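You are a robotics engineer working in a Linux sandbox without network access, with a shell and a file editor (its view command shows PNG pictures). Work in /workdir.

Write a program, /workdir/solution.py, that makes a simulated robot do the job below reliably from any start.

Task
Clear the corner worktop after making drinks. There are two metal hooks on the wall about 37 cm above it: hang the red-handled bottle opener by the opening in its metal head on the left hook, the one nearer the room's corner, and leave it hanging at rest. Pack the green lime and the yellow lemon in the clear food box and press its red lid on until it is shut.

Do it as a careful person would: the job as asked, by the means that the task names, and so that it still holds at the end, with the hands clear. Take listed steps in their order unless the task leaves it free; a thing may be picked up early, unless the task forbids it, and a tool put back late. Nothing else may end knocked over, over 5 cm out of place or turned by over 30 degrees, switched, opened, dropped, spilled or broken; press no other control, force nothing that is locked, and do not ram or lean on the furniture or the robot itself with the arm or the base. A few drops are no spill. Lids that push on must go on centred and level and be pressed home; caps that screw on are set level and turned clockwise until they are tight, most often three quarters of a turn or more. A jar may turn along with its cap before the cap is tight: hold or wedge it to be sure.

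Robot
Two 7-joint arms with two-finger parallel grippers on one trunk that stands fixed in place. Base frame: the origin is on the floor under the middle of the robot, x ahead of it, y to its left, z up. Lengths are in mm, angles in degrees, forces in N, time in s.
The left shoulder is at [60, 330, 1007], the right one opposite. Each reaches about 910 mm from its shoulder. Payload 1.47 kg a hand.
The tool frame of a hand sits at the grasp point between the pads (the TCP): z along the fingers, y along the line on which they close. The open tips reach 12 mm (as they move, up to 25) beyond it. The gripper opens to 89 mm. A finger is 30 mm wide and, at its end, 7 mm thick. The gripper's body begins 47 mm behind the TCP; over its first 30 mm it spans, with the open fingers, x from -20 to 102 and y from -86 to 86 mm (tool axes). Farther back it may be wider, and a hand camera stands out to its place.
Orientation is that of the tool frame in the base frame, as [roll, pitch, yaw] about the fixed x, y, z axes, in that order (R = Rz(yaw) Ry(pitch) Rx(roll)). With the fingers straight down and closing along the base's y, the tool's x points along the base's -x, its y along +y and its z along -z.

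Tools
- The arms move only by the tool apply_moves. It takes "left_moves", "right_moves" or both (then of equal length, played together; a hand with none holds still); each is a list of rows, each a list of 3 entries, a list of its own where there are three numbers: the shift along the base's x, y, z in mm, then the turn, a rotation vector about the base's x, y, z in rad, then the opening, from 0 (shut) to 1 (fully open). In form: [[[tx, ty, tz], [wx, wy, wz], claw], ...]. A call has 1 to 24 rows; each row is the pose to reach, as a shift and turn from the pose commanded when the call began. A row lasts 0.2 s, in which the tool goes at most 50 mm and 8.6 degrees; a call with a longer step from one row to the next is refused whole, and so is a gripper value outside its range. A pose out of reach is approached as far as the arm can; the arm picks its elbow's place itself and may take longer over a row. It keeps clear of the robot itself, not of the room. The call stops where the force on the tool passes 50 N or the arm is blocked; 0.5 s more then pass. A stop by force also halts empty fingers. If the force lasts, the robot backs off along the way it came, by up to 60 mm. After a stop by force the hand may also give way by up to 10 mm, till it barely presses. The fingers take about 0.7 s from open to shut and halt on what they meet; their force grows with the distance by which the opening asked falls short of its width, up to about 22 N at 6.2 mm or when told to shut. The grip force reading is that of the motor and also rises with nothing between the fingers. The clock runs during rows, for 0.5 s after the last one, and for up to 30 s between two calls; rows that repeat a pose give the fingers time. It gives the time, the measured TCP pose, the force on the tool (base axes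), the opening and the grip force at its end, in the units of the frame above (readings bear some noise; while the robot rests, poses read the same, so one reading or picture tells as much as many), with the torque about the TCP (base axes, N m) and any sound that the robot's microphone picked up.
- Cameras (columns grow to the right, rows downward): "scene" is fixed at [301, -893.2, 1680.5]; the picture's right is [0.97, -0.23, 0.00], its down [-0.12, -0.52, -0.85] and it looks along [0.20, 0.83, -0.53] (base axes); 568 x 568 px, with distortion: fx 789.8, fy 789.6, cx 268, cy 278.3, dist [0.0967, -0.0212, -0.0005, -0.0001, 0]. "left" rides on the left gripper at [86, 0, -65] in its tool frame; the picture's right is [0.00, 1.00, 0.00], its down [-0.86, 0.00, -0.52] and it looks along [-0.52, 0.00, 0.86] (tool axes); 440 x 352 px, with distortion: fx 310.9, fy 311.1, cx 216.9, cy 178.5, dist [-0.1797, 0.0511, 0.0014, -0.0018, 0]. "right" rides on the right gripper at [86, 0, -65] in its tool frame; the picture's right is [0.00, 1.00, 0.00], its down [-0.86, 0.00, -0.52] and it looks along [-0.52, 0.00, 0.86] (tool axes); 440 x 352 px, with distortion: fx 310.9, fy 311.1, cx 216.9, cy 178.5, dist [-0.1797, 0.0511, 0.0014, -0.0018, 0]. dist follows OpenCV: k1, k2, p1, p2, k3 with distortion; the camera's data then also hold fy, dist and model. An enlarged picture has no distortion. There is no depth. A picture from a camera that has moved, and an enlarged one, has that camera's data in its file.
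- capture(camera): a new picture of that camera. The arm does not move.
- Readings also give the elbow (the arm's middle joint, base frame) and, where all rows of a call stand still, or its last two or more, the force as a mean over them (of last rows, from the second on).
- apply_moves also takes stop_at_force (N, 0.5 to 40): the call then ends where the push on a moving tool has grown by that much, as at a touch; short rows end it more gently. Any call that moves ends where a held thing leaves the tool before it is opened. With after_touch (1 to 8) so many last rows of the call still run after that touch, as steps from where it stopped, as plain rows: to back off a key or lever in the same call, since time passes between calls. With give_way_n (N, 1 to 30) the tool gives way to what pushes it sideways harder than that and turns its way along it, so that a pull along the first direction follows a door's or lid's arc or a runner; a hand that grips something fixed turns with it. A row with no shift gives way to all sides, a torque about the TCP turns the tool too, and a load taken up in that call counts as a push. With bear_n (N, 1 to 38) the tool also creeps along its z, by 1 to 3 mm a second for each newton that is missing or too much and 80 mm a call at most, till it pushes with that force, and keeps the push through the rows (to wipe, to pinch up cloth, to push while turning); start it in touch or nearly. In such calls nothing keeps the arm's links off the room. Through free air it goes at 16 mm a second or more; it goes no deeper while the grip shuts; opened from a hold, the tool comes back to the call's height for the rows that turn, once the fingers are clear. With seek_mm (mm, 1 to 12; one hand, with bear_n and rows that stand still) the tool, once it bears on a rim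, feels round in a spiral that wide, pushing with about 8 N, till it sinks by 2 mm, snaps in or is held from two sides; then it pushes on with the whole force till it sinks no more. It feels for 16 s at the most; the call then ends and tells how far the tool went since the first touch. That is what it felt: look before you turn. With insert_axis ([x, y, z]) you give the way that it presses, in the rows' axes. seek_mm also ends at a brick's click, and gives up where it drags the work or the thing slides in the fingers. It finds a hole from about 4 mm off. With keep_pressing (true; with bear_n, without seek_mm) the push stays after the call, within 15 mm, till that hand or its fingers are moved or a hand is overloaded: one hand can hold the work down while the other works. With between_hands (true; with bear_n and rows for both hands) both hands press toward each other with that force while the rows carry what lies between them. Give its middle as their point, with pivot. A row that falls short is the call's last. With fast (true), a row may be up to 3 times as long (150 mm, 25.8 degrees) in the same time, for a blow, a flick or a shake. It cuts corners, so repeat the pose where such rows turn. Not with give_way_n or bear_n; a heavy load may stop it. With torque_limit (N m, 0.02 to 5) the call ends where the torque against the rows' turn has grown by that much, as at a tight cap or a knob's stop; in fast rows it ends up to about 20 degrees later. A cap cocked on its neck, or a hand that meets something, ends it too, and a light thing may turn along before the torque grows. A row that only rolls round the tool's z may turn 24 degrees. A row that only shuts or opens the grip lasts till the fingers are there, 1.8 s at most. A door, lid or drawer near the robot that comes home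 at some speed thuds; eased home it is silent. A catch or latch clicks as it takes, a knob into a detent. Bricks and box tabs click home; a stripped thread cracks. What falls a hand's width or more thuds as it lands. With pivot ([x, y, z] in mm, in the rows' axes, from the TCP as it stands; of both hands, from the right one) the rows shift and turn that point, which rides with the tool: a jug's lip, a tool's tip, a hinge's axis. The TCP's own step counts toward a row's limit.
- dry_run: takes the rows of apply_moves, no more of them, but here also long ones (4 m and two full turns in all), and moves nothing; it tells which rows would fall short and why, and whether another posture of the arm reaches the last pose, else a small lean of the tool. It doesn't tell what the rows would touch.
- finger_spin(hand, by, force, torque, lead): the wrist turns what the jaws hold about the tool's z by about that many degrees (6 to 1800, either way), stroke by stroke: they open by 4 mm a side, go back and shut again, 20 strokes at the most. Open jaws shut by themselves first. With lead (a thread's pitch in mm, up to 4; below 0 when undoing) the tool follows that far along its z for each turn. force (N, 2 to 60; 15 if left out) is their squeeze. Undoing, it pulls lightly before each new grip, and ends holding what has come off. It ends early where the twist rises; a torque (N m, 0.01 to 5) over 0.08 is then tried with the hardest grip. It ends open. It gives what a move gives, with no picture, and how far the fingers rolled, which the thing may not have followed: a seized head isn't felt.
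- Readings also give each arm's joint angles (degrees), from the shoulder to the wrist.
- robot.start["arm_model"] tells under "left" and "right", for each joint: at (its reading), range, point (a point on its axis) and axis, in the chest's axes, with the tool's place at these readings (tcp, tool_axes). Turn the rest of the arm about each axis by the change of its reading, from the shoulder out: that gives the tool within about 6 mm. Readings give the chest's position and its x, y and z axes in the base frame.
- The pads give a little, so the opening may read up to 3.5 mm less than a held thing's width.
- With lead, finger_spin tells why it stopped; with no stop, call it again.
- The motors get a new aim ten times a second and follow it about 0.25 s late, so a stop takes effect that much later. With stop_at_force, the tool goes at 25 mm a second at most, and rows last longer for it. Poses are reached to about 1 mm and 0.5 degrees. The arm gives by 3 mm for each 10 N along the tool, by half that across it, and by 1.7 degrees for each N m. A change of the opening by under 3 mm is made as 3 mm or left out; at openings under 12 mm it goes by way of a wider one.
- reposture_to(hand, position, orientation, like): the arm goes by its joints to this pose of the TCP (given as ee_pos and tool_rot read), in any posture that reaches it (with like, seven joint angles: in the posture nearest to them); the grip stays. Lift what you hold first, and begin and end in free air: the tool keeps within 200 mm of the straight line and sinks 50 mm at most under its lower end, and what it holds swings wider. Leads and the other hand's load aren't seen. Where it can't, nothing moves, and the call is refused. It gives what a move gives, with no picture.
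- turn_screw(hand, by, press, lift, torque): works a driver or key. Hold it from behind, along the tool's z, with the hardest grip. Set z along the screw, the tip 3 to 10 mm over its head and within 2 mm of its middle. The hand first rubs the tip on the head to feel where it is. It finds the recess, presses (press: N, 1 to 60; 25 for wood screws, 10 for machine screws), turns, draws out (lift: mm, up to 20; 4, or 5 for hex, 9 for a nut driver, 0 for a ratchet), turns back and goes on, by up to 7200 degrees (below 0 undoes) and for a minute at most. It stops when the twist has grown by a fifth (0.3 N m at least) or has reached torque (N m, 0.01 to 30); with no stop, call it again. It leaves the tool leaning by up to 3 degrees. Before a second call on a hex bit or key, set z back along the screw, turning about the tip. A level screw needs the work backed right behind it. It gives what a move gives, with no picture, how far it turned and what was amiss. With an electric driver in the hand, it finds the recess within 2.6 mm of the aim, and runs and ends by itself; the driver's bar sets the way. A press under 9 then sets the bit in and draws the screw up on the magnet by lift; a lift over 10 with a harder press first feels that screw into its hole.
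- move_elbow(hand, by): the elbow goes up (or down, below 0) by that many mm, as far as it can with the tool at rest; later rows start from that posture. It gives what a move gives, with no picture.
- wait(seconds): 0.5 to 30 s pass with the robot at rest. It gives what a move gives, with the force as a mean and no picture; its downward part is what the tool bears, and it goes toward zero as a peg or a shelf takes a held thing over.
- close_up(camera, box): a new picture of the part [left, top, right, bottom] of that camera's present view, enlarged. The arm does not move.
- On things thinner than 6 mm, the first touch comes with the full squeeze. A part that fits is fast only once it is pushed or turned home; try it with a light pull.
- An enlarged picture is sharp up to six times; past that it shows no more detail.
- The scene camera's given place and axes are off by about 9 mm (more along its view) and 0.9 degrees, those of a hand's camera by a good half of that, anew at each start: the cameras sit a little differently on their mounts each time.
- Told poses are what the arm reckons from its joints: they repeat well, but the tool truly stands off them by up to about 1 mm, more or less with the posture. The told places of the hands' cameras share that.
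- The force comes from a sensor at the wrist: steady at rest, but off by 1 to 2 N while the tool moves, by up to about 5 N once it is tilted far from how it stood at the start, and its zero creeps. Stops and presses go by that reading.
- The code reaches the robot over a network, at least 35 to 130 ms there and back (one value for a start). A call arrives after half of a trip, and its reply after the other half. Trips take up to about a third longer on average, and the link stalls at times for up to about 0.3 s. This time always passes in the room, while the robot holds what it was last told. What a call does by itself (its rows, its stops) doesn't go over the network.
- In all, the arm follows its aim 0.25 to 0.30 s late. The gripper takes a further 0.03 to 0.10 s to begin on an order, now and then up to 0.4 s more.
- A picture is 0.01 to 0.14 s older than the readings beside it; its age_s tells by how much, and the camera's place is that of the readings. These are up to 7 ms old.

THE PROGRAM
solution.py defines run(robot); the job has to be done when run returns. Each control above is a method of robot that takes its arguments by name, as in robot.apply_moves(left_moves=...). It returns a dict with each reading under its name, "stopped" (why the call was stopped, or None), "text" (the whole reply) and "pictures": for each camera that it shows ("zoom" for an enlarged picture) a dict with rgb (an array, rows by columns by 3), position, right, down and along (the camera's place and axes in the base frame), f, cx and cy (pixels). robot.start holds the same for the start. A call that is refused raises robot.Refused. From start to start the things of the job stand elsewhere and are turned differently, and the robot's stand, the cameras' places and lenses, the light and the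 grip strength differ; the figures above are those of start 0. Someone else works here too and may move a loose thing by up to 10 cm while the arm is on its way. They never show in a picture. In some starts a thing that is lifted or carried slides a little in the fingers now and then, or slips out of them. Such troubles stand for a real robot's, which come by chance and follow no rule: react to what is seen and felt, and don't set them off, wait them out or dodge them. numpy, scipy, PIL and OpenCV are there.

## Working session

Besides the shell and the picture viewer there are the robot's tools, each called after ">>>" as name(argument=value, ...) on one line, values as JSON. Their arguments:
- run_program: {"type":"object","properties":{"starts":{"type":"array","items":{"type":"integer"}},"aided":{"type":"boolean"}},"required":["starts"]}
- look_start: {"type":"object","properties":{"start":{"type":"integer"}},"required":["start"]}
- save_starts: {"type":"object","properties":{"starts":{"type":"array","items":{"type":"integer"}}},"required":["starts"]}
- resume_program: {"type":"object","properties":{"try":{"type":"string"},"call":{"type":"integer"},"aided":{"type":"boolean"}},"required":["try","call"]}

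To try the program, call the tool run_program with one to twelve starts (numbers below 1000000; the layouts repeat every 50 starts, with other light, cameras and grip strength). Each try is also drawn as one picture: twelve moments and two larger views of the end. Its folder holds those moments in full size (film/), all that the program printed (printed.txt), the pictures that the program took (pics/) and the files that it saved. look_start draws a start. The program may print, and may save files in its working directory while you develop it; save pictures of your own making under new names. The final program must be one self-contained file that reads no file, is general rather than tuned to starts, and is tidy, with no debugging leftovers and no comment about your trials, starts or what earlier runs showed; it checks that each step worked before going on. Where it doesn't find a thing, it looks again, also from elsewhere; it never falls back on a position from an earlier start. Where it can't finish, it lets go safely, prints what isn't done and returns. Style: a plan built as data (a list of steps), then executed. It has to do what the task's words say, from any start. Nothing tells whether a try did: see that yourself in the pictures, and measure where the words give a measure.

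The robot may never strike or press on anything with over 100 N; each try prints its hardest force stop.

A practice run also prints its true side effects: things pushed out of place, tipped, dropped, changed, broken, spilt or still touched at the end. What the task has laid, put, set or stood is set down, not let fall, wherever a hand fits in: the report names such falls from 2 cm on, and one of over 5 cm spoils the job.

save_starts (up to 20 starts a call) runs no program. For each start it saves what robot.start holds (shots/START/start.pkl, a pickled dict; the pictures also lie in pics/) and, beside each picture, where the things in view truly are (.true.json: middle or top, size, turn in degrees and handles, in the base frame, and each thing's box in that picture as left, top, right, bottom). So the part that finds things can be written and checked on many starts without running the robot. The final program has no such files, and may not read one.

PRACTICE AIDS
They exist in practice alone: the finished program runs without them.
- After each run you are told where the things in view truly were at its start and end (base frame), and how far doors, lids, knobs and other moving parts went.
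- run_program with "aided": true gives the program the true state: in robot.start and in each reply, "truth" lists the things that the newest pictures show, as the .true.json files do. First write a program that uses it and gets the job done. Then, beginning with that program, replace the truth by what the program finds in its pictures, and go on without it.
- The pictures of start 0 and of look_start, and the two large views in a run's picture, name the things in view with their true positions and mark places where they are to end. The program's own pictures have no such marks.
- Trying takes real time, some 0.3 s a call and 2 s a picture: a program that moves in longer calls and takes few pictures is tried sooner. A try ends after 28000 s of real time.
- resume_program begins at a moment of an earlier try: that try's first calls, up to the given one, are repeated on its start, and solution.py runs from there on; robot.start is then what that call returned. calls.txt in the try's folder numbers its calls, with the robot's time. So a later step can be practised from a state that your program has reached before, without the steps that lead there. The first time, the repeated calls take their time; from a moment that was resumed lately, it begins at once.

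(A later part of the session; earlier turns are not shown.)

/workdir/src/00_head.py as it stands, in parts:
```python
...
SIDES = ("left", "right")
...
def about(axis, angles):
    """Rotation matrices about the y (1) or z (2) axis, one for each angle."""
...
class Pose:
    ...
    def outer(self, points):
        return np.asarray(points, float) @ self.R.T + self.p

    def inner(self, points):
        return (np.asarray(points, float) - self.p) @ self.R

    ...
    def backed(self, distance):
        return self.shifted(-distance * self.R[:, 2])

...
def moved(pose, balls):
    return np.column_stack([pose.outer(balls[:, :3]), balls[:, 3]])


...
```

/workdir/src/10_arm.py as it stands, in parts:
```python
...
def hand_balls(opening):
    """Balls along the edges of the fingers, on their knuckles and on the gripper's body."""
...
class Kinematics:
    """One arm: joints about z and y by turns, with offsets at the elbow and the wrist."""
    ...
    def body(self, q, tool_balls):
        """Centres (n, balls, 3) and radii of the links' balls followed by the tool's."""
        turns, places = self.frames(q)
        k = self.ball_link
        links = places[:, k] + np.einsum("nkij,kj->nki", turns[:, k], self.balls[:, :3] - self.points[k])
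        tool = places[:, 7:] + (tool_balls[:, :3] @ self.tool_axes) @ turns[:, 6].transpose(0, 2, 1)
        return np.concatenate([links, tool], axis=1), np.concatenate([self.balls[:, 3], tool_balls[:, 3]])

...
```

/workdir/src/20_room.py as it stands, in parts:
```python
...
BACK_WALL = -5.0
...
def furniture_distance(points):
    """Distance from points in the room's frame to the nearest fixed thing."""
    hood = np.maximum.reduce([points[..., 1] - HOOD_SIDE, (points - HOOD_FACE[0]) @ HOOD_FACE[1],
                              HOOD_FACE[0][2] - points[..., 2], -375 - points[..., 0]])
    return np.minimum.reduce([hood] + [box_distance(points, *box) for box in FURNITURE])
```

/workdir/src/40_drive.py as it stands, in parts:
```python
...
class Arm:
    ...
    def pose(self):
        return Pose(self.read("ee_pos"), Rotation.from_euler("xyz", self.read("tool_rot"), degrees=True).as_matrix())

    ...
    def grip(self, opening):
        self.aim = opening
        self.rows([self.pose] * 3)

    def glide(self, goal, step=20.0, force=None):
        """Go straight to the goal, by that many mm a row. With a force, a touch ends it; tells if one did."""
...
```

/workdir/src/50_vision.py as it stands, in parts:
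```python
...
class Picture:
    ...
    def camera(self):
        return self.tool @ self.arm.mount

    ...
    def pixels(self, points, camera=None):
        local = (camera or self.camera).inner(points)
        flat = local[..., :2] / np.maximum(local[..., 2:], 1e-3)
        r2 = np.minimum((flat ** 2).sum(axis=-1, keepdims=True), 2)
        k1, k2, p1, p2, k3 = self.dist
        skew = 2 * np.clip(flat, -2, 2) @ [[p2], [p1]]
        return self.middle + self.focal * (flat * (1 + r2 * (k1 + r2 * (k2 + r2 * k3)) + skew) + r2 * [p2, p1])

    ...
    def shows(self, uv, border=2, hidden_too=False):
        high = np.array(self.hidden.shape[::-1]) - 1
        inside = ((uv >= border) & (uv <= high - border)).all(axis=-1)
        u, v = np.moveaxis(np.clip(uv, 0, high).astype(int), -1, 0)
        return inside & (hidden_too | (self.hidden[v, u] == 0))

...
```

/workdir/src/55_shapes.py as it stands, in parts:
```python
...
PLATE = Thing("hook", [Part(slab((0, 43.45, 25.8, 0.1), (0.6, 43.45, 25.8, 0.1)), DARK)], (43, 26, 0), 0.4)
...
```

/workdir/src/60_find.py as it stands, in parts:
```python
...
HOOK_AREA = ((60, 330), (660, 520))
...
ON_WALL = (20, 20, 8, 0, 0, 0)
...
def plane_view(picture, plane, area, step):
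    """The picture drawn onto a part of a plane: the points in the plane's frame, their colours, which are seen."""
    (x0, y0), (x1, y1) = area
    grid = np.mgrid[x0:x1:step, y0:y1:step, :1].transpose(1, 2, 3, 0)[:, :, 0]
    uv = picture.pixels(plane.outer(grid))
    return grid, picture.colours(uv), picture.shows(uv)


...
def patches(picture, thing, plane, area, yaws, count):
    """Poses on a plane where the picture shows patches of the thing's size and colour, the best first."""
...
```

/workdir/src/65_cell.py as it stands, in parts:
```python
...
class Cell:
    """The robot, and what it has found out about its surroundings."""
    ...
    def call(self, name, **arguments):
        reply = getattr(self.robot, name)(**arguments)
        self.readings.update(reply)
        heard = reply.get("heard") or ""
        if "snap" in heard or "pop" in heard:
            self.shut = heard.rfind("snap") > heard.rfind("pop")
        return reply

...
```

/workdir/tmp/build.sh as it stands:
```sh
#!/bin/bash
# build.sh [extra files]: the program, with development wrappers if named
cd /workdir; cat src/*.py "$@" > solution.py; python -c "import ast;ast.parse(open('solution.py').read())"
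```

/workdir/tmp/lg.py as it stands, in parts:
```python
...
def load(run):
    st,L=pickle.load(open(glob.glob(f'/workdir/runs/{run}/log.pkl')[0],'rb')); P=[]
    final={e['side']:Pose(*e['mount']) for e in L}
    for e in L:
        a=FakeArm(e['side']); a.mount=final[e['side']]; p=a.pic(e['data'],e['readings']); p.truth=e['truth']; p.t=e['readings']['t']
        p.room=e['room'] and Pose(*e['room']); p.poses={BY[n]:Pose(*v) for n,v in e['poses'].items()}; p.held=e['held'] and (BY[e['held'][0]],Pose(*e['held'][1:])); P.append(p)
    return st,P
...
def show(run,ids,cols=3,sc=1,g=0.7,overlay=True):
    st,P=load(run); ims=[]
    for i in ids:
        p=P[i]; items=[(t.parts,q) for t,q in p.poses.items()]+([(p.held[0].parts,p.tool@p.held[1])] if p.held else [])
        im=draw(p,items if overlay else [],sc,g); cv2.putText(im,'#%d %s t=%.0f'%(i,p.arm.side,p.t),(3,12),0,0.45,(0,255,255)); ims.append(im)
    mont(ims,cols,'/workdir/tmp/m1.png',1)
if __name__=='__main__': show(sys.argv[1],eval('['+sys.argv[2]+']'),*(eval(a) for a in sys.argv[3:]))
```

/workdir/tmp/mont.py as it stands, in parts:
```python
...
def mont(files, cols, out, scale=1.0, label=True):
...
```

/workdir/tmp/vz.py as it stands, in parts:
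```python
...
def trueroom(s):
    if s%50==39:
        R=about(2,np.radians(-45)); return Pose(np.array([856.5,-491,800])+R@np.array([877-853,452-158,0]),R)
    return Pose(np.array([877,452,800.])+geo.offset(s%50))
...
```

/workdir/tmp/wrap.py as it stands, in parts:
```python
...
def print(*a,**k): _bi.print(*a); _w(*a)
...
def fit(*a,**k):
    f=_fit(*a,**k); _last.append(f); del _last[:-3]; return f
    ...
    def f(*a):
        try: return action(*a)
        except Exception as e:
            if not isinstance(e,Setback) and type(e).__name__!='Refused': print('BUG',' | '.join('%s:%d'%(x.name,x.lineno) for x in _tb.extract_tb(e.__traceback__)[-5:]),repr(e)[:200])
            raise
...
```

```bash
cd /workdir; grep -h "   hook " runs/0[23]*/dev.txt | sort | uniq | head -30; python - <<'E'
import json,glob
j=json.load(open(glob.glob('/workdir/shots/36/pics/*scene*.true.json')[0]))
print(str(j)[:2500])
E
```

```text
{'time_s': 0.0, 'things': [{'name': 'bottle opener', 'centre': [623.0, 318.0, 812.0], 'size': [140.0, 41.0, 23.0], 'yaw': 86.0, 'tilt': 0, 'foot_top_z': [800.0, 823.0], 'handles': [[620.0, 287.0, 811.0]], 'box': [195, 292, 234, 333]}, {'name': 'left corner hook', 'top': [803.0, 158.0, 1172.0], 'size': [8.0, 26.0], 'yaw': -90.0}, {'name': 'lime', 'centre': [328.0, 284.0, 823.0], 'size': [59.0, 48.0, 46.0], 'yaw': 1.0, 'tilt': 0, 'foot_top_z': [800.0, 846.0], 'box': [70, 362, 102, 391]}, {'name': 'food box', 'centre': [626.0, -16.0, 830.0], 'size': [162.0, 90.0, 61.0], 'yaw': -2.0, 'tilt': 0, 'foot_top_z': [800.0, 861.0], 'box': [268, 366, 364, 447]}, {'name': 'lemon', 'centre': [667.0, -242.0, 828.0], 'size': [84.0, 58.0, 57.0], 'yaw': 94.0, 'tilt': 0, 'foot_top_z': [800.0, 857.0], 'box': [403, 467, 451, 519]}]}
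```

```bash
cd /workdir; grep -H " hook \[" runs/03[34]*/dev.txt | cut -c1-140; sed -n 1,60p src/55_shapes.py; grep -n "def trueroom" -A14 tmp/vz.py
```

```text
runs/033_start13/dev.txt:  93.6 hook [768.2 256.3 1223.5] [-5. -299. 423.5]
runs/033_start5/dev.txt: 117.7 hook [922.7 108.4 1221.4] [-5. -290.3 421.4]
runs/033_start7/dev.txt:  88.9 hook [921.9 158.3 1221.7] [-5. -293.1 421.7]
runs/034_start14/dev.txt:  89.1 hook [821.1 157.7 1222.1] [-5. -295.2 422.1]
runs/034_start16/dev.txt: 110.8 hook [771.7 257.9 1221.9] [-5. -298. 421.9]
runs/034_start3/dev.txt:  97.3 hook [872.4 208.1 1222. ] [-5. -294.9 422. ]
runs/034_start39/dev.txt:  76.1 hook [870.3 -504.2 1221.8] [-5. -292.2 421.8]
runs/034_start5/dev.txt: 117.2 hook [922.1 108.3 1221.7] [-5. -291.2 421.7]


# ---------------------------------------------------------------- colours and shapes

CAST = 8.0      # so much colour a thing casts into its own shadow


def channels(rgb):
    return np.moveaxis(rgb, -1, 0)


def redness(rgb):
    r, g, b = channels(rgb)
    return ramp((r - np.maximum(g, b) - 0.7 * np.abs(g - b) - CAST) / (r + 15), 0.08, 0.25)


def glare(rgb):
    return ramp(rgb[..., 1], 235, 250)


def yellowness(rgb):
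    r, g, b = channels(rgb)
    return np.maximum(ramp((g - b - CAST) / (r + 15), 0.12, 0.3) * ramp(r / (g + 1), 0.9, 0.98), glare(rgb))


def greenness(rgb):
    r, g, b = channels(rgb)
    return np.maximum(ramp((g - b - CAST) / (g + 15), 0.15, 0.35) * ramp(r / (g + 1), 1.02, 0.94), glare(rgb))


def paleness(rgb):
    return 0.8 * np.log(np.maximum(2 * rgb.min(axis=-1) - rgb.max(axis=-1), 0) + 25)


def darkness(rgb):
    return -1.5 * np.log(rgb[..., 2] + 15)


GREY = np.ones(3) / 3
RED = Look(np.array([1, -0.5, -0.5]), redness)
YELLOW = Look(np.array([0.6, 0.4, -0.6]), yellowness)
GREEN = Look(np.array([0.2, 0.8, -1]), greenness)
PALE = Look(GREY, paleness)
DARK = Look(-GREY, darkness)
STEEL = Look(GREY, paleness, mirrors=True)


def slab(*sections):
    """Points round rectangles with round corners, each given as (z, half length, half width, radius)."""
    arc = np.linspace(0, np.pi / 2, 7)
    return np.array([(i * (a - r + r * np.cos(t)), j * (b - r + r * np.sin(t)), z)
                     for z, a, b, r in sections for i in (-1, 1) for j in (-1, 1) for t in arc])


def lathe(*sections):
    """Points round circles about the x axis, each given as (x, radius)."""
    return np.array([(x, r * np.cos(t), r * np.sin(t)) for x, r in sections for t in np.arange(24) * np.pi / 12])


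def finger_parts(opening):
5:def trueroom(s):
6-    if s%50==39:
7-        R=about(2,np.radians(-45)); return Pose(np.array([856.5,-491,800])+R@np.array([877-853,452-158,0]),R)
8-    return Pose(np.array([877,452,800.])+geo.offset(s%50))
9-class FakeArm:
10-    def __init__(s,side): s.side=side; s.mount=CAMERA_MOUNT
11-    read=Arm.read; pose=Arm.pose
12-    def pic(s,data,rep,told=False):
13-        s.cell=s; s.readings=rep; p=Picture(data,s); p.raw=data['rgb']
14-        if told: p.tool=Pose(data['position'],np.column_stack([data[k] for k in('right','down','along')]))@CAMERA_MOUNT.inverse()
15-        return p
16-def loadrun(run,told=False):
17-    st,LOG=pickle.load(open(glob.glob(f'/workdir/runs/{run}*/log.pkl')[0],'rb')); A={x:FakeArm(x) for x in SIDES}; P={}
18-    for tag,d,rep,tr in LOG:
19-        x=min(SIDES,key=lambda x:abs(np.linalg.norm(d['position']-rep[x+'_ee_pos'])-108)); P[tag]=A[x].pic(d,rep,told); P[tag].truth={t['name']:t for t in tr or []}
```

```bash
cd /workdir/tmp; cat > q3.py <<'E'
from lg import *
import glob,os
ims=[]
for run in sorted(glob.glob('/workdir/runs/03[0-4]*')):
    run=os.path.basename(run)
    try: st,P=load(run)
    except Exception as e: continue
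    for i,p in enumerate(P[:12]):
        if not p.room or p.held: continue
        wall = p.room @ Pose(BACK_WALL * X, np.column_stack([-Y, Z, -X]))
        c=wall.inner(p.camera.p)
        uv=p.pixels(wall.outer([380,420,0]))
        if p.shows(uv[None])[0] and c[2]>330 and abs(p.camera.R[2,2])<.4:
            G=patches(p, PLATE, wall, HOOK_AREA, np.zeros(1), 8)
            fs=[fit([p], PLATE.parts, g, ON_WALL, 12, PLATE.roughness) for g in G]
            print(run,i,p.arm.side,c.round(),[(*wall.inner(f.pose.p)[:2].round().astype(int).tolist(),round(f.merit,2)) for f in fs])
            grid,col,seen=plane_view(p,wall,HOOK_AREA,1.5)
            ims.append(np.ascontiguousarray(np.uint8(col.transpose(1,0,2)[::-1])))
            if run.endswith('36'): break
mont(ims[-12:],3,'/workdir/tmp/m1.png',1)
E
python q3.py
```

```text
030_start1 4 left [357. 540. 405.] [(290, 423, 0.97), (576, 492, 0.0), (516, 412, 0.63), (320, 422, 0.43), (250, 422, 0.36), (603, 492, 0.0), (517, 391, 0.4), (289, 395, 0.34)]
030_start13 4 left [360. 412. 413.] [(298, 423, 0.96), (525, 426, 0.64), (330, 423, 0.39), (261, 424, 0.37), (525, 394, 0.36), (615, 357, 0.0), (298, 397, 0.3), (615, 387, 0.0)]
030_start5 4 left [211. 410. 407.] [(292, 420, 0.97), (615, 492, 0.0), (521, 423, 0.72), (256, 420, 0.37), (325, 420, 0.39), (615, 357, 0.0), (642, 492, 0.0), (520, 386, 0.35)]
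030_start7 4 left [336. 536. 407.] [(295, 422, 0.98), (520, 426, 0.7), (326, 422, 0.41), (257, 422, 0.35), (561, 492, 0.0), (588, 492, 0.0), (520, 391, 0.33), (295, 396, 0.31)]
033_start13 4 left [360. 412. 413.] [(298, 423, 0.97), (525, 426, 0.65), (327, 423, 0.42), (261, 424, 0.37), (525, 393, 0.34), (615, 357, 0.0), (298, 398, 0.31), (615, 390, 0.0)]
033_start5 4 left [200. 410. 406.] [(292, 419, 0.97), (615, 492, 0.0), (520, 422, 0.71), (325, 419, 0.38), (256, 420, 0.38), (615, 357, 0.0), (642, 492, 0.0), (520, 386, 0.36)]
033_start7 4 left [337. 409. 425.] [(294, 421, 0.97), (606, 492, 0.0), (521, 424, 0.69), (328, 421, 0.39), (257, 421, 0.35), (615, 381, 0.0), (615, 462, 0.0), (294, 394, 0.27)]
034_start14 4 left [359. 406. 416.] [(296, 423, 0.96), (615, 492, 0.0), (522, 425, 0.7), (328, 423, 0.41), (261, 423, 0.39), (522, 393, 0.37), (588, 492, 0.0), (642, 492, 0.0)]
034_start16 4 left [333. 412. 422.] [(297, 421, 0.96), (525, 424, 0.66), (330, 421, 0.42), (261, 421, 0.36), (297, 395, 0.31), (524, 391, 0.33), (615, 357, 0.0), (615, 387, 0.0)]
034_start3 4 left [331. 417. 409.] [(295, 420, 0.97), (521, 423, 0.69), (328, 420, 0.38), (591, 492, 0.0), (258, 420, 0.35), (521, 389, 0.34), (615, 402, 0.0), (618, 492, 0.0)]
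034_start36 4 left [359. 409. 417.] [(294, 421, 0.96), (615, 492, 0.0), (327, 421, 0.39), (256, 421, 0.38), (521, 425, 0.71), (642, 492, 0.0), (294, 396, 0.33), (615, 381, 0.0)]
034_start39 4 right [374. 406. 424.] [(294, 421, 0.98), (615, 492, 0.0), (521, 425, 0.71), (588, 492, 0.0), (259, 421, 0.37), (325, 421, 0.4), (642, 492, 0.0), (521, 392, 0.34)]
034_start5 4 left [201. 410. 406.] [(292, 420, 0.96), (615, 492, 0.0), (520, 422, 0.73), (267, 420, 0.42), (326, 419, 0.39), (615, 357, 0.0), (642, 492, 0.0), (520, 386, 0.35)]
```

```bash
cd /workdir; W=130 tmp/d 034_start14 | head -80; cat tmp/tr3.py
```

```text
  89.1 STEP hang the bottle opener (real 77s, call 62)
  89.1 grasp bottle opener ('right', [0.17, 0.43, -0.88], 'k-40', 'o76') 2.4s
 125.1 #7 bottle opener seen 0.86/1.00 [732.5 -3.6 809.1] moved 4 err [0.5 0.4 -2.9] -0°
 130.4 #8 bottle opener seen 0.87/1.00 [732.3 -3.8 808.9] moved 0 err [0.3 0.2 -3.1] -0°
 141.9 #9 in hand 0.82 [12.6 -1.1 29.2] [163.6 -5.8 36.9] w 22.4 err [-1.9 -3.9 -1.7] 0°
 150.7 travel right True shunned 0 9s [45. 34. 9. 38. -25. 76. 53.]
 150.7 cannot follow right [45. 34. 8. 38. -25. 76. 53.]
 152.9 travel right True shunned 0 2s [39. 36. 24. 37. -36. 78. 56.]
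 154.1 #10 in hand 0.70 [11.3 -0.6 30.2] [160.7 -8. 30.9] w 22.4 err [-5.3 1.6 -3.2] -0°
 161.0 feel left 1.8 [0.6 0.6 -1.6] [680.9 151.8 1193.2] [0.5 -0.1 -0.9]
 174.2 feel left 6.7 [-0.8 0.4 6.6] [765.4 151.6 1087.9] [0.5 -0.2 -0.1]
 175.7 let go bottle opener True w 22.4->46.9 [791. 158.1 1106.4] in box [0.8 0. 0. ]
 187.2 STEP pack the lime (real 185s, call 126)
 187.2 grasp lime ('right', [0.0, 0.0, -1.0], 'k0', 'o68') 1.4s
 198.2 #14 lime seen 0.90/1.00 [389.4 262.1 823.1] moved 3 err [2.4 0.1 0.1] -0°
 203.2 #15 lime seen 0.84/1.00 [389.5 262.6 823.1] moved 1 err [2.5 0.6 0.1] 3°
 213.8 #16 in hand 0.73 [-1.7 -0.1 17.8] [-179.6 0.2 9. ] w 44.4 err [0.1 1. -2.4] 2°
 219.5 #17 in hand 1.00 [-2.2 -0.1 18.5] [-179.6 1.6 9.4] w 44.4 err [-0.5 0.3 -2.8] 4°
 219.5 #17 food box seen 1.00/0.48 [446.6 65.7 830.3] moved 2 err [-0.4 0.7 0.3] 0°
 222.5 #18 in hand 1.00 [-2.4 -0.1 18.6] [-179.6 2. 9.4] w 44.4 err [0.1 0.9 -2.7] 4°
 222.5 #18 food box seen 0.93/0.69 [448.1 66.4 830.1] moved 2 err [1.1 1.4 0.1] 0°
 231.6 let go lime True w 44.4->49.9 [426.9 92.1 830.1] in box [33.2 -3.3 -0. ] [0.3 -0.4 0.2]
 245.0 #19 food box seen 1.00/1.00 [446.3 64.8 830. ] moved 0 err [-0.7 -0.2 0. ] 0°
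 245.0 #19 lime seen 0.99/1.00 [427.6 90.8 827.1] moved 1 err [-0.4 -0.2 0.1] 0°
 245.0 STEP pack the lemon (real 254s, call 160)
 245.0 grasp lemon ('right', [0.0, 0.0, -1.0], 'k0', 'o78') 0.5s
 254.1 #20 lemon seen 0.85/1.00 [592.6 -33.9 827.9] moved 2 err [-0.4 -1.9 -0.1] -1°
 259.2 #21 lemon seen 0.79/1.00 [593. -33.6 827.8] moved 1 err [-0. -1.6 -0.2] -1°
 271.0 #22 in hand 0.61 [-1.9 -0.4 16.5] [-179.7 -1.1 7.9] w 54.3 err [0.9 0.5 -3.4] -3°
 279.6 #23 in hand 0.94 [-2.3 -0.2 17.7] [-179.7 1.6 10.1] w 54.3 err [-0.2 0.4 -4.5] -0°
 279.6 #23 food box seen 1.00/0.50 [446.8 65. 829.8] moved 1 err [-0.2 0. -0.2] 0°
 279.6 #23 lime seen 0.95/0.95 [428.8 91.5 827. ] moved 2 err [0.8 0.5 0. ] -0°
 282.9 #24 in hand 0.72 [-2.8 -0. 18. ] [-179.7 1.4 10.3] w 54.3 err [-0.6 0.9 -5.4] -1°
 282.9 #24 food box seen 0.99/0.68 [447.9 65.1 829.5] moved 1 err [0.9 0.1 -0.5] 0°
 282.9 #24 lime seen 0.93/0.45 [427.4 93. 827. ] moved 3 err [-0.6 2. 0. ] -30°
 292.4 let go lemon True w 54.3->60.5 [463.6 46.3 841.2] in box [-24.4 2.3 11.7] [0.8 -0.3 0.1]
 302.4 #25 food box seen 1.00/0.96 [446.8 65.3 829.8] moved 0 err [-1.2 0.3 -0.2] 1°
 302.4 #25 lemon seen 0.91/1.00 [469.8 43.1 831.8] moved 7 err [1.8 1.1 -1.2] -3°
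 302.4 STEP put the lid on (real 313s, call 192)
 302.4 grasp lid ('left', [0.06, -0.0, -1.0], 'k0', 'o40') 0.3s
 340.5 #26 lid seen 0.94/0.95 [459.3 -130.8 814.3] moved 1 err [0.3 -0.8 1.3] -0°
 345.5 #27 lid seen 0.98/0.92 [459.7 -130.5 813.7] moved 1 err [0.7 -0.5 0.7] -0°
 352.7 feel left 5.4 [-0.4 -0.4 5.3] [469.9 -170.5 843.2] [0. -0.1 -0.2]
 358.1 #28 in hand 0.82 [-11.9 -42.5 29.3] [-179.2 -0.3 -0.2] w 12.1 err [-0.3 -1.2 -0.2] -0°
 366.3 travel left True shunned 0 8s [90. 9. -65. 111. 10. 65. -23.]
 367.4 #29 in hand 0.90 [-11.8 -42.5 29.5] [-179.1 -0.2 -0.2] w 12.1 err [-0.2 -1.3 -0.7] -0°
 367.4 #29 food box seen 1.00/0.71 [448. 65.2 829.9] moved 1 err [0. 0.2 -0.1] 0°
 367.4 #29 lime seen 0.79/0.76 [431. 92.1 827. ] moved 2 err [3. 1.1 -0. ] 3°
 380.8 feel left 5.4 [0.2 0.2 5.4] [428.8 28.8 890.5] [-0.2 -0.1 0. ]
 381.9 #30 in hand 0.93 [-11.9 -42.5 29.6] [-179.1 -0.2 0. ] w 12.1 err [-0.2 -0.9 -0.7] -1°
 383.6 let go lid True w 12.1->24.0 [449.8 67.1 860.3] in box [0.1 -2.7 30.4] [-0.4 -0.4 -0.4]
 400.0 STEP press the lid shut (real 413s, call 259)
 405.8 #32 lid seen 0.97/0.91 [450.2 68.6 860.4] moved 1 err [0.2 -0.4 -0.6] -0°
 414.2 feel left 6.3 [-0.4 -0.5 6.2] [449.3 67.6 889.4] [-0.3 -0.2 0.3]
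 417.3 ! apply_moves None snap
 425.5 STEP put the food box back (real 438s, call 271)
 425.5 STEP withdraw the hands (real 438s, call 271)
END real 464s
from lg import *
for f in sorted(glob.glob('/workdir/runs/'+sys.argv[1]+'*/trace.pkl')):
    run=f.split('/')[-2]; st,L=pickle.load(open(f'/workdir/runs/{run}/log.pkl','rb')); T=pickle.load(open(f,'rb'))
    K={s:Kinematics(st,s) for s in SIDES}
    for j,(n,name,side,q0,q1,like,stopped,t,w,fs) in enumerate(T):
        if stopped and 'left the tool' in stopped:
            a,b=K[side].pose(q0),K[side].pose(q1)
            print(run,n,name,'t %.0f'%t,a.p.round(),'->',b.p.round(),'turn',np.degrees(turn_vector(b.R@a.R.T)).round(),'z',b.R[:,2].round(2).tolist(),'w',w,stopped[11:17])
```

```bash
cd /workdir; sed -n 1,400p runs/034_start14/calls.txt | awk 'NR>=95 && NR<=160' | cut -c1-150
```

```text
95 140.8 s apply_moves
96 141.9 s wait
97 142.0 s capture
98 143.6 s reposture_to
99 144.8 s reposture_to
100 146.9 s reposture_to
101 148.2 s reposture_to
102 149.5 s reposture_to
103 150.7 s reposture_to
104 151.9 s reposture_to
105 152.9 s reposture_to
106 154.1 s wait
107 154.2 s capture
108 155.7 s apply_moves
109 161.0 s apply_moves
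110 163.1 s apply_moves
111 165.3 s apply_moves
112 167.6 s apply_moves
113 170.0 s apply_moves
114 172.9 s apply_moves
115 174.2 s apply_moves
116 175.7 s apply_moves
117 177.5 s apply_moves
118 179.6 s apply_moves
119 182.0 s apply_moves
120 183.5 s apply_moves
121 184.6 s wait
122 184.8 s capture
123 185.9 s wait
124 186.0 s capture
125 187.2 s wait
126 187.3 s capture
127 190.1 s apply_moves
128 192.4 s apply_moves
129 194.7 s apply_moves
130 197.0 s apply_moves
131 198.2 s wait
132 198.3 s capture
133 202.0 s apply_moves
134 203.2 s wait
135 203.3 s capture
136 204.5 s apply_moves
137 208.6 s apply_moves
138 210.3 s apply_moves
139 212.7 s apply_moves
140 213.8 s wait
141 214.0 s capture
142 216.3 s apply_moves
143 218.4 s apply_moves
144 219.5 s wait
145 219.6 s capture
146 221.4 s apply_moves
147 222.5 s wait
148 222.6 s capture
149 223.8 s apply_moves
150 229.2 s apply_moves
151 230.1 s apply_moves
152 231.6 s apply_moves
153 233.8 s apply_moves
154 236.1 s apply_moves
155 238.2 s apply_moves
156 240.3 s apply_moves
157 242.4 s apply_moves
158 243.9 s apply_moves
159 245.0 s wait
160 245.1 s capture
```

```bash
cd /workdir/tmp; cat > hold.py <<'E'
"""hold.py: how long things were held, per try"""
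import glob,re,sys,pickle
for f in sorted(glob.glob('/workdir/runs/'+sys.argv[1]+'*/dev.txt')):
    run=f.split('/')[-2]; out=[]; t0=None; last=0; name=''
    for l in open(f):
        m=re.match(r' *(\d+\.\d) ',l); 
        if m: last=float(m.group(1))
        if ' grasp ' in l: name=l.split()[2]
        if 'in hand' in l and t0 is None: t0=last-3.5
        if 'let go' in l and t0: out.append('%s %.0f'%(name[:4],last-t0)); t0=None
        if 'slipped' in l: out.append('%s X%.0f'%(name[:4],last-t0 if t0 else 0)); t0=None
    print(run,' | '.join(out))
E
python hold.py 0[23]; W=140 ./d 034_start3 | grep -v "seen\|grasp" | head -70
```

```text
027_start0 
030_start1 bott 36 | lime 24 | lemo 27 | lid X0 | lid 33
030_start13 bott X6 | bott 62 | lime 21 | lemo 23
030_start5 bott 17 | bott 33 | lime 20 | lemo 26 | lid X17 | lid 31
030_start7 bott 22 | bott 34 | lime 21 | lemo 21 | lid X0 | lid X10 | lid 24
033_start13 bott 34 | lime 20 | lemo 24 | lid 25
033_start39 
033_start5 bott 64 | bott 25 | bott 27 | bott 26 | bott 28 | lime 32 | lemo 23 | lid 28
033_start7 bott 26 | bott 35 | lime 21 | lemo 21 | lid 25
034_start14 bott 37 | lime 21 | lemo 25 | lid 29
034_start16 lime 22 | lemo 28 | lid 29
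034_start3 bott X8 | bott X5 | bott X7 | bott X14 | bott X0 | bott X17 | lime 27 | lemo 26 | lid X10
034_start36 lime 24 | lemo 21 | lid X20 | lid 40
034_start39 bott 19 | bott 34 | lime 23 | lemo 23 | lid 103 | lid 31
034_start5 bott 20 | bott 16 | bott 32 | lime 20 | lemo 24 | lid 47
035_start3 bott X8 | bott X6 | bott X7 | bott X15 | bott X0 | bott X15 | bott X6
  97.3 STEP hang the bottle opener (real 82s, call 75)
 132.9 #9 in hand 0.69 [13.1 0.2 17.2] [168.2 1.4 -21.9] w 22.1 err [0.3 5.3 -2. ] -0°
 132.9 SET DOWN bottle opener
 137.8 ! apply_moves stopped in row 8 (left hand): the held thing left the tool; the commanded pose is now the measured one thud
Setback: the bottle opener slipped out of the hand.
 177.9 #13 inspect bottle opener 0.91 (array([611. , 181.5, 809. ]), 'tilt 3', 'err [-2. 3.5 -2. ] 1°')
 211.5 #16 in hand 0.81 [14.3 0.1 24.5] [-176.5 -0. -24.8] w 22.1 err [-1.1 4.3 -2.5] 2°
 213.4 ! apply_moves stopped in row 6 (left hand): the held thing left the tool; the commanded pose is now the measured one thud
Setback: the bottle opener slipped out of the hand.
 261.2 #21 in hand 0.81 [9.9 0.2 24.6] [-174. -0.7 -20.7] w 21.6 err [-4.1 2.2 -3.4] 1°
 264.7 ! apply_moves stopped in row 3 (left hand): the held thing left the tool; the commanded pose is now the measured one thud
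Setback: the bottle opener slipped out of the hand.
 317.7 #26 in hand 0.87 [11.6 0. 24.2] [172.4 -0.6 22.4] w 21.6 err [-2.3 -2.1 -3.8] -1°
 324.6 #27 in hand 0.74 [10.7 0.2 24.3] [173. -1.1 19.5] w 21.6 err [-3.6 1. -4.4] -0°
 328.6 ! apply_moves stopped in row 10 (left hand): the held thing left the tool; the commanded pose is now the measured one thud
Setback: the bottle opener slipped out of the hand.
 378.7 ! apply_moves stopped in row 9 (left hand): the held thing left the tool; the commanded pose is now the measured one None
Setback: the bottle opener slipped out of the hand.
 421.1 #35 inspect bottle opener 0.91 (array([713.8, 255.7, 808.5]), 'tilt 3', 'err [-0.2 0.7 -2.5] 1°')
 452.2 #38 in hand 0.83 [10.3 0.3 24.3] [-178. -0.2 -21.4] w 21.6 err [-3.8 2.5 -3. ] 1°
 456.8 travel left True shunned 0 5s [40. 13. -32. 65. 4. 80. 10.]
 457.9 #39 in hand 0.75 [10.2 0.4 25.3] [-177. -0. -18.4] w 21.6 err [-2.7 1.3 -5.4] 2°
 465.3 ! apply_moves stopped in row 23 (left hand): the held thing left the tool; the commanded pose is now the measured one thud
Setback: the bottle opener slipped out of the hand.
Not done: hang the bottle opener.
 483.1 STEP pack the lime (real 470s, call 314)
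 513.1 #43 in hand 0.75 [0.7 -0.5 15.3] [179.8 4.4 3.8] w 44.9 err [1.1 0.4 0.4] -7°
 524.2 #44 in hand 0.53 [0.4 -0.3 15.9] [-179.9 1. -5.8] w 44.9 err [-0.7 -0.5 -0. ] -6°
 527.2 #45 in hand 0.56 [0. -0.2 16. ] [-179.7 3. -8.7] w 44.9 err [-0.4 -0.3 -0.4] -4°
 536.3 let go lime True w 44.9->51.1 [399.2 148. 829.5] in box [31.8 -3.7 0.5] [0. -0.2 0. ]
 544.9 STEP pack the lemon (real 537s, call 355)
 571.4 #49 in hand 0.82 [-1.8 0.2 18.6] [164.9 -2.7 -6.2] w 53.5 err [0.6 0.3 -4.5] 1°
 582.2 #50 in hand 0.92 [-2.4 0.1 19.7] [164.9 -2.1 -6.7] w 53.5 err [-0. -0.8 -5.1] 2°
 584.9 #51 in hand 0.97 [-2.4 -0. 19.7] [164.8 -3.5 -7.2] w 53.5 err [-0.1 -0.3 -5.7] 3°
 594.0 let go lemon True w 53.5->59.5 [413.4 92. 841.5] in box [-25.9 1.1 12.2] [0.1 -0.4 0.1]
 603.4 STEP put the lid on (real 596s, call 392)
 626.9 feel left 5.1 [-0.6 -0.1 5. ] [519.6 -120. 842.6] [0.2 0. 0.1]
 632.0 #55 in hand 1.00 [-11.4 -42.4 30.3] [179.7 -0.2 -0.3] w 12.0 err [0.2 -0.6 -0.4] 0°
 639.0 ! apply_moves stopped in row 8 (left hand): the held thing left the tool; the commanded pose is now the measured one None
Setback: the lid slipped out of the hand.
 640.5 ! apply_moves None thud, thud
 674.2 #60 inspect lid 0.17 None
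 699.1 #63 inspect lid 0.23 None
 739.1 #68 inspect lid 0.11 None
 789.3 #75 inspect lid 0.16 None
 815.9 #78 inspect lid 0.17 None
 857.4 #83 inspect lid 0.18 None
 908.6 #90 inspect lid 0.18 None
 935.5 #93 inspect lid 0.20 None
 975.7 #98 inspect lid 0.15 None
1026.3 #105 inspect lid 0.17 None
1053.3 #108 inspect lid 0.22 None
1093.2 #113 inspect lid 0.24 None
1144.3 #120 inspect lid 0.22 None
1171.2 #123 inspect lid 0.16 None
1209.4 #128 inspect lid 0.15 None
Not done: put the lid on.
Not done: press the lid shut.
Not done: put the food box back.
1240.4 STEP withdraw the hands (real 1185s, call 818)
END real 1200s
```

```bash
cd /workdir/tmp; W=170 ./d 034_start16 "STEP find the corner" | head -40; grep -n "def hand_balls" -B12 -A22 ../src/10_arm.py; grep -n "def finger_parts" -A22 ../src/55_shapes.py
```

```text
   0.0 STEP find the corner (real 0s, call 0)
   0.0 room [795.5 546.2 800. ] -0.19
   0.0 STEP ready the right arm (real 0s, call 0)
   mount 0.99 [3.7 1.2 -6. ]
  36.7 room [789.8 548.2 800. ] -0.03
  36.7 STEP ready the left arm (real 33s, call 24)
   mount 0.98 [-2.2 2. 2.1]
  77.0 room [779.4 556.1 800. ] 0.87
  77.0 STEP look the worktop over (real 66s, call 57)
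  77.0 #3 food box seen 0.99/0.82 [304.9 207.9 830.4] err [-0.1 1.9 0.4] -0°
  77.0 #3 lid seen 0.97/1.00 [412.6 -31.3 814. ] err [3.6 -1.3 1. ] -0°
  77.0 #3 bottle opener seen 0.70/1.00 [488.1 501.2 809.3] err [-0.9 -0.8 -2.7] -2°
  77.0 #3 lime seen 0.90/1.00 [388.5 270.6 823. ] err [-1.5 2.6 0. ] -6°
  77.0 #3 lemon seen 0.87/1.00 [680.4 238. 828. ] err [-1.6 2. 0. ] 4°
  77.0 STEP find the left hook (real 67s, call 57)
 110.8 hook [771.7 257.9 1221.9] [-5. -298. 421.9]
 110.8 STEP hang the bottle opener (real 95s, call 79)
 110.8 grasp bottle opener ('left', [0.06, 0.17, -0.98], 'k0', 'o36') 0.6s
 129.8 #7 bottle opener seen 0.77/0.89 [491.3 501.6 809.2] moved 3 err [2.3 -0.4 -2.8] -0°
 135.0 #8 bottle opener seen 0.73/1.00 [494.8 502. 808.9] moved 3 err [5.8 -0. -3.1] -2°
 143.5 feel left 31.7 [-1.4 -6.6 31. ] [507.1 491.3 860.3] [-0.2 -3. 0.8]
Setback: the fingers do not get round the bottle opener.
 146.7 grasp bottle opener ('left', [0.06, 0.17, -0.98], 'k0', 'o36') 0.7s
 150.6 #9 bottle opener seen 0.77/0.84 [493.3 501.5 809.3] moved 2 err [4.3 -0.5 -2.7] -1°
 155.7 #10 bottle opener seen 0.73/0.88 [493.2 501.5 809.3] moved 0 err [4.2 -0.5 -2.7] -1°
 164.4 feel left 30.8 [-1.3 -6.4 30.1] [505.8 491.3 859.8] [-0.9 -3.7 1.1]
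Setback: the fingers do not get round the bottle opener.
 167.6 grasp bottle opener ('left', [0.06, 0.17, -0.98], 'k0', 'o36') 0.7s
 171.6 #11 bottle opener seen 0.79/0.85 [493.1 501.6 809.2] moved 0 err [4.1 -0.4 -2.8] -0°
 176.7 #12 bottle opener seen 0.71/0.89 [493.2 501.3 809.3] moved 0 err [4.2 -0.7 -2.7] -1°
 181.5 feel left 35.4 [-1.6 -6.5 34.8] [505.5 491. 864.4] [-0.2 -0.6 0.3]
Setback: the fingers do not get round the bottle opener.
 184.7 grasp bottle opener ('left', [0.06, 0.17, -0.98], 'k0', 'o36') 0.6s
 188.7 #13 bottle opener seen 0.78/0.85 [492.8 501.9 809.2] moved 1 err [3.8 -0.1 -2.8] -0°
 193.8 #14 bottle opener seen 0.73/0.88 [493. 501.6 809.3] moved 0 err [4. -0.4 -2.7] -1°
 198.7 feel left 34.1 [-0.9 -6.6 33.4] [506. 491.1 863. ] [0. -1.1 0.1]
Setback: the fingers do not get round the bottle opener.
 201.9 grasp bottle opener ('left', [0.06, 0.17, -0.98], 'k0', 'o36') 0.6s
 205.9 #15 bottle opener seen 0.77/0.85 [493.3 501.7 809.3] moved 0 err [4.3 -0.3 -2.7] -0°
 211.0 #16 bottle opener seen 0.70/0.89 [493. 501.5 809.3] moved 0 err [4. -0.5 -2.7] -1°
26-FINGER_END = 7.0        # a finger's thickness at its tip,
27-FINGER_TAPER = 0.25     # and how it grows from there
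28-FULL_OPENING = 88.8
29-FINGERS_DOWN = axes(-Z, X)
30-CAMERA_MOUNT = Pose(np.array([86.0, 0, -65]), axes([-0.518, 0, 0.855], Y))
31-
32-
33-def tip_reach(opening):
34-    """How far the finger tips stand beyond the tool's centre point at this opening."""
35-    return np.sqrt(53.9 ** 2 - (opening / 2 - 9.6) ** 2) - 29.26
36-
37-
38:def hand_balls(opening):
39-    """Balls along the edges of the fingers, on their knuckles and on the gripper's body."""
40-    balls = [PALM_BALLS]
41-    for s in (-1, 1):
42-        y, z = opening / 2, tip_reach(opening)
43-        backs = [(x, s * (y + FINGER_END + FINGER_TAPER * b - 2.5), z - b, 2.5)
44-                 for x in (-13, 13) for b in (2.5, 9, 16, 23, 30, 37, 44)]
45-        pads = [(x, s * (y + 2.5), z - b, 2.5) for x, b in ((-13, 2.5), (0, 2.5), (13, 2.5), (-13, 20), (13, 20))]
46-        balls += [backs, pads, [(0, s * (y + 16), z - 62, 16)]]
47-    return np.vstack(balls)
48-
49-
50-class Kinematics:
51-    """One arm: joints about z and y by turns, with offsets at the elbow and the wrist."""
52-
53-    def __init__(self, start, side):
54-        model = start["arm_model"][side]
55-        points, spins, tcp = np.array(model["point"]), unit(model["axis"]), np.array(model["tcp"])
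56-        for i, angle in enumerate(np.radians(model["at"])):
57-            back = turn(-angle * spins[i])
58-            tcp = points[i] + back @ (tcp - points[i])
59-            points[i + 1:] = points[i] + (points[i + 1:] - points[i]) @ back.T
60-            spins[i + 1:] = spins[i + 1:] @ back.T
60:def finger_parts(opening):
61-    """The pad, the plate and the rib of each finger, in the tool frame."""
62-    layers = ((0, 1.2, 15.1, -0.3, 4.3), (1.2, 6, 16.75, 0, 3.85), (6, 12.8, 9, 9.65, 3.1))
63-    places = [Pose(np.array([0, s * opening / 2, tip_reach(opening) - 20]), np.array([X, s * Z, Y])) for s in (-1, 1)]
64-    return [Part(place.outer(slab((inner, half, 20, radius), (outer, half, 20, radius)) - back * Y), DARK)
65-            for place in places for inner, outer, half, back, radius in layers]
66-
67-
68-def knuckle_parts(opening):
69-    block = slab((-30, 14, 14, 3), (0, 14, 6, 3))
70-    return [Part(block + [0, s * (opening / 2 + 11), tip_reach(opening) - 32], DARK) for s in (-1, 1)]
71-
72-
73-def spindle(*sections):
74-    """Balls along the x axis, each given as (x, radius)."""
75-    return np.array([(x, 0, 0, radius) for x, radius in sections], float)
76-
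77-
78-def tub_distance(points):
79-    """Distance to the walls and the floor of the food box, from inside or outside."""
80-    x, y, z = np.moveaxis(np.abs(points), -1, 0)
81-    corner = np.stack([x - 55, y - 19.2], axis=-1)
82-    outward = np.linalg.norm(np.maximum(corner, 0), axis=-1) + np.minimum(corner.max(axis=-1), 0)
```

```bash
cd /workdir/tmp; sed -n 1,26p ../src/10_arm.py; cat > q4.py <<'E'
from lg import *
run='034_start16'
st,L=pickle.load(open(f'/workdir/runs/{run}/log.pkl','rb')); T=pickle.load(open(f'/workdir/runs/{run}/trace.pkl','rb'))
K=Kinematics(st,'left'); room=trueroom(16); print(room.p)
for (n,name,side,q0,q1,like,stopped,t,w,fs) in T:
    if stopped and 135<t<215:
        p=K.pose(q1); b=moved(p,hand_balls(w)); d=furniture_distance(room.inner(b[:,:3]))-b[:,3]; k=np.argsort(d)[:3]
        cen,r=K.body(q1[None],hand_balls(w)); dd=(furniture_distance(room.inner(cen[0]))-r)[:len(K.balls)]
        print(n,t,p.p.round(1),w,[(hand_balls(w)[i].round().tolist(),round(d[i],1)) for i in k],'links',dd.argmin(),dd.min().round(1))
print(p.R.round(2).tolist())
E
python q4.py
```

```text
# ---------------------------------------------------------------- the robot's body

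# Balls that cover the links of the straight right arm, from its shoulder: (joint they ride on, balls).
LINK_BALLS = [
    (0, chain((0, 0, -200), (0, 0, 0), 54, 4)),
    (1, chain((0, 72, 0), (0, 72, 70), 55, 2)),
    (1, chain((0, 45, 115), (0, 0, 160), 50, 2)),
    (2, chain((10, 0, 215), (52, 0, 293), 52, 3)),
    (3, chain((52, -80, 293), (-20, -80, 390), 55, 4)),
    (3, chain((-25, -35, 400), (-25, 0, 410), 46, 2)),
    (3, chain((-25, 0, 450), (-25, 0, 490), 46, 2)),
    (4, chain((-25, -35, 530), (-25, -68, 575), 42, 2)),
    (4, chain((-25, -66, 610), (-25, -62, 638), 46, 2)),
    (5, chain((-25, 0, 635), (-101, 0, 625), 46, 3)),
    (5, chain((-101, 0, 665), (-101, 0, 735), 43, 3)),
]
# The gripper's body, the box on its back and the camera on its stalk, in the tool frame.
PALM_BALLS = np.vstack([
    chain((0, -30, -110), (0, 30, -110), 36, 3),
    chain((0, -36, -70), (0, 36, -70), 25, 4),
    chain((-50, 0, -125), (-50, 0, -95), 26, 2),
    chain((50, 0, -125), (70, 0, -92), 12, 3),
    [(88, 0, -68, 24)],
])
FINGER_END = 7.0        # a finger's thickness at its tip,
[777. 552. 800.]
99 138.5 [506.3 490.6 867.6] 36.0 [([0.0, 36.0, -70.0, 25.0], np.float64(13.3)), ([0.0, 30.0, -110.0, 36.0], np.float64(15.2)), ([13.0, 23.0, 21.0, 2.0], np.float64(18.3))] links 28 44.3
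100 139.8 [506.7 491.3 864.5] 36.0 [([0.0, 36.0, -70.0, 25.0], np.float64(12.6)), ([0.0, 30.0, -110.0, 36.0], np.float64(14.6)), ([13.0, 23.0, 21.0, 2.0], np.float64(16.4))] links 28 43.6
101 141.0 [507.2 491.2 863.3] 36.0 [([0.0, 36.0, -70.0, 25.0], np.float64(12.8)), ([0.0, 30.0, -110.0, 36.0], np.float64(14.7)), ([13.0, 23.0, 21.0, 2.0], np.float64(16.1))] links 28 43.8
102 142.3 [506.4 492.1 861. ] 35.6 [([0.0, 36.0, -70.0, 25.0], np.float64(12.0)), ([0.0, 30.0, -110.0, 36.0], np.float64(14.1)), ([13.0, 23.0, 22.0, 2.0], np.float64(14.7))] links 28 43.3
103 143.5 [506.9 492.2 860.5] 36.0 [([0.0, 36.0, -70.0, 25.0], np.float64(12.0)), ([0.0, 30.0, -110.0, 36.0], np.float64(14.0)), ([13.0, 23.0, 21.0, 2.0], np.float64(14.4))] links 28 43.2
114 159.4 [505.  491.9 866.1] 36.0 [([0.0, 36.0, -70.0, 25.0], np.float64(12.2)), ([0.0, 30.0, -110.0, 36.0], np.float64(14.3)), ([13.0, 23.0, 21.0, 2.0], np.float64(16.6))] links 28 43.5
115 160.6 [505. 491. 864.] 36.0 [([0.0, 36.0, -70.0, 25.0], np.float64(13.0)), ([0.0, 30.0, -110.0, 36.0], np.float64(15.0)), ([13.0, 23.0, 21.0, 2.0], np.float64(16.6))] links 28 44.1
116 161.8 [505.2 491.  862.2] 36.0 [([0.0, 36.0, -70.0, 25.0], np.float64(12.8)), ([0.0, 30.0, -110.0, 36.0], np.float64(14.6)), ([13.0, 23.0, 21.0, 2.0], np.float64(16.2))] links 28 43.6
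117 163.1 [505.7 491.8 860.4] 36.0 [([0.0, 36.0, -70.0, 25.0], np.float64(12.8)), ([13.0, 23.0, 21.0, 2.0], np.float64(14.9)), ([0.0, 30.0, -110.0, 36.0], np.float64(15.1))] links 28 44.5
118 164.4 [505.7 491.6 859.3] 36.0 [([0.0, 36.0, -70.0, 25.0], np.float64(12.4)), ([0.0, 30.0, -110.0, 36.0], np.float64(14.4)), ([13.0, 23.0, 21.0, 2.0], np.float64(15.1))] links 28 43.6
129 180.3 [504.7 490.6 865. ] 36.0 [([0.0, 36.0, -70.0, 25.0], np.float64(13.0)), ([0.0, 30.0, -110.0, 36.0], np.float64(14.7)), ([13.0, 23.0, 21.0, 2.0], np.float64(17.4))] links 28 43.7
130 181.5 [505.3 491.  864.3] 36.0 [([0.0, 36.0, -70.0, 25.0], np.float64(12.6)), ([0.0, 30.0, -110.0, 36.0], np.float64(14.4)), ([13.0, 23.0, 21.0, 2.0], np.float64(16.7))] links 28 43.4
141 197.6 [505.3 491.5 863.3] 36.0 [([0.0, 36.0, -70.0, 25.0], np.float64(12.3)), ([0.0, 30.0, -110.0, 36.0], np.float64(14.1)), ([13.0, 23.0, 21.0, 2.0], np.float64(16.1))] links 28 43.2
142 198.7 [505.6 491.7 863.1] 36.0 [([0.0, 36.0, -70.0, 25.0], np.float64(12.1)), ([0.0, 30.0, -110.0, 36.0], np.float64(13.9)), ([13.0, 23.0, 21.0, 2.0], np.float64(15.8))] links 28 43.0
[[-1.0, 0.01, 0.06], [0.02, 0.98, 0.17], [-0.05, 0.17, -0.98]]
```

```bash
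cd /workdir; ls runs/034_start16 runs/034_start16/film | head -40
```

```text
runs/034_start16:
calls.txt
dev.txt
film
film.png
log.pkl
pics
printed.txt
solution.py
states.pkl
trace.pkl

runs/034_start16/film:
00_0s.png
01_22s.png
02_43s.png
03_71s.png
04_94s.png
05_117s.png
06_149s.png
07_187s.png
08_235s.png
09_310s.png
10_384s.png
11_474s.png
```

```bash
cd /workdir; python -c "
from PIL import Image
import glob
for f in glob.glob('runs/034_start16/film/*'): print(f,Image.open(f).size)
" | head -3; ls runs/034_start16/pics | head -8; ls runs/034_start16/pics | grep -c scene; python - <<'E'
from PIL import Image
a=Image.open('/workdir/runs/034_start16/film/07_187s.png'); b=Image.open('/workdir/runs/034_start16/film/00_0s.png')
m=Image.new('RGB',(a.width*2,a.height)); m.paste(a,(0,0)); m.paste(b,(a.width,0)); m.save('/workdir/tmp/m2.png')
E
```

```text
runs/034_start16/film/11_474s.png (640, 400)
runs/034_start16/film/08_235s.png (640, 400)
runs/034_start16/film/05_117s.png (640, 400)
000_left.json
000_left.png
000_right.json
000_right.png
000_scene.json
000_scene.png
007_right.json
007_right.png
2
```

View /workdir/tmp/m2.png

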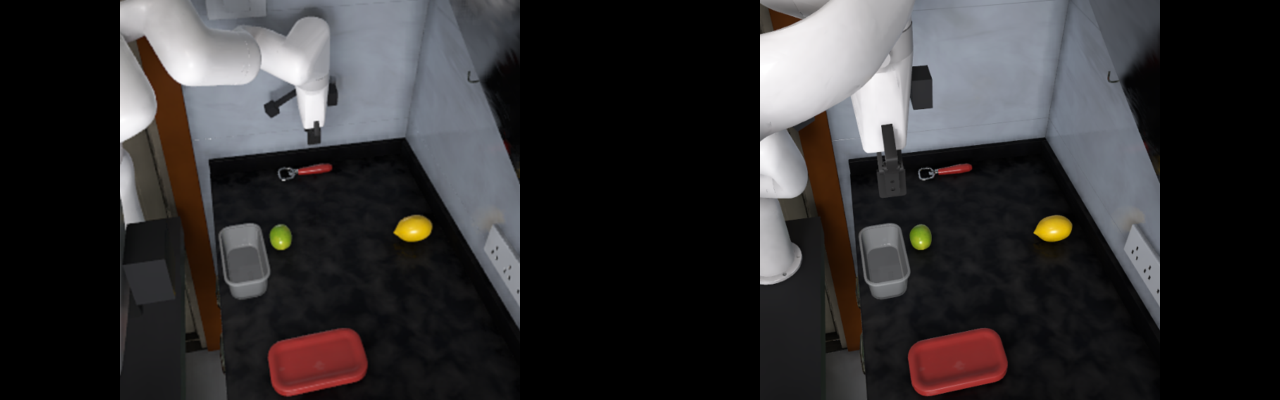

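```bash
cd /workdir/tmp; cat > q5.py <<'E'
from lg import *
import re
rows=[]
for f in sorted(glob.glob('/workdir/runs/*/trace.pkl')):
    run=f.split('/')[-2]; s=int(run.split('start')[1])
    try: st,L=pickle.load(open(f'/workdir/runs/{run}/log.pkl','rb')); T=pickle.load(open(f,'rb'))
    except Exception: continue
    K={x:Kinematics(st,x) for x in SIDES}; room=trueroom(s); best={}
    for e in T:
        n,name,side,q0,q1,like,stopped,t,w,fs=e[:10] if len(e)>=10 else (*e,)+(None,)*(10-len(e))
        if w is None: continue
        p=K[side].pose(q1); hb=hand_balls(w); b=moved(p,hb); l=room.inner(b[:,:3])
        for wall,d in (('side',-l[:,1]-b[:,3]),('back',BACK_WALL-l[:,0]-b[:,3])):
            k=d.argmin()
            if d[k]<30 and not stopped and d[k]<best.get(wall,(99,))[0]: best[wall]=(round(float(d[k]),1),t,hb[k].round().tolist(),w)
    if best: print(run,best)
E
python q5.py; cat ../runs/034_start16/printed.txt | tail -5 | cut -c1-300; python - <<'E'
import pickle
st,L=pickle.load(open('/workdir/runs/034_start16/log.pkl','rb'))
print([k for k in st]); print(st['arm_model']['left'].keys())
E
```

```text
033_start13 {'back': (17.8, 154.7, [13.0, -28.0, 21.0, 2.0], 45.5)}
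033_start5 {'back': (14.0, 231.7, [-13.0, 16.0, 22.0, 2.0], 22.4)}
033_start7 {'back': (25.4, 204.4, [-13.0, -16.0, 22.0, 2.0], 22.1)}
034_start14 {'back': (24.4, 175.7, [-13.0, 29.0, 20.0, 2.0], 46.9)}
034_start16 {'side': (12.0, 165.4, [0.0, 36.0, -70.0, 25.0], 35.6)}
034_start39 {'side': (21.0, 87.0, [0.0, 50.0, -43.0, 16.0], 68.8), 'back': (16.8, 217.7, [-13.0, 28.0, 21.0, 2.0], 45.2)}
034_start5 {'back': (21.8, 718.8, [88.0, 0.0, -68.0, 24.0], 54.2)}
Setback: the fingers do not get round the bottle opener.
Setback: the fingers do not get round the bottle opener.
Setback: the fingers do not get round the bottle opener.
Not done: hang the bottle opener.
END real 472s
['stopped', 'text', 't', 'left_ee_pos', 'left_tool_rot', 'left_force', 'left_ft_torque', 'left_width', 'left_gripper_force', 'left_joint angles', 'left_elbow', 'right_ee_pos', 'right_tool_rot', 'right_force', 'right_ft_torque', 'right_width', 'right_gripper_force', 'right_joint angles', 'right_elbow', 'chest position', 'chest axes', 'truth', 'pictures', 'arm_model']
dict_keys(['at', 'range', 'point', 'axis', 'slides', 'tcp', 'tool_axes'])
```

```bash
cd /workdir; cat > tmp/exp_hand.py <<'E'

def _run(robot):
    c=Cell(robot); a=c.arms['right']; out=[]
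    a.glide(Pose(a.pose.p+[20,-120,-60], about(2,np.radians(-90))@a.pose.R))
    for w in (88.8,36,0):
        a.grip(w); a.call('wait',seconds=1.0)
        d=robot.capture(camera='scene')['pictures']['scene']
        cam=Pose(np.array(d['position']),np.column_stack([d[k] for k in('right','down','along')]))
        l=cam.inner(a.pose.backed(60).p); u,v=d['cx']+d['f']*l[0]/l[2],d['cy']+d['f']*l[1]/l[2]
        box=[max(0,int(u-140)),max(0,int(v-140)),min(567,int(u+140)),min(567,int(v+140))]
        z=robot.close_up(camera='scene',box=box)['pictures']['zoom']
        out.append((z,a.pose.p,a.pose.R,a.width))
    _pk.dump(out,open('hand.pkl','wb'))
E
tmp/build.sh tmp/wrap.py tmp/exp_hand.py
```

```text
(no output)
```

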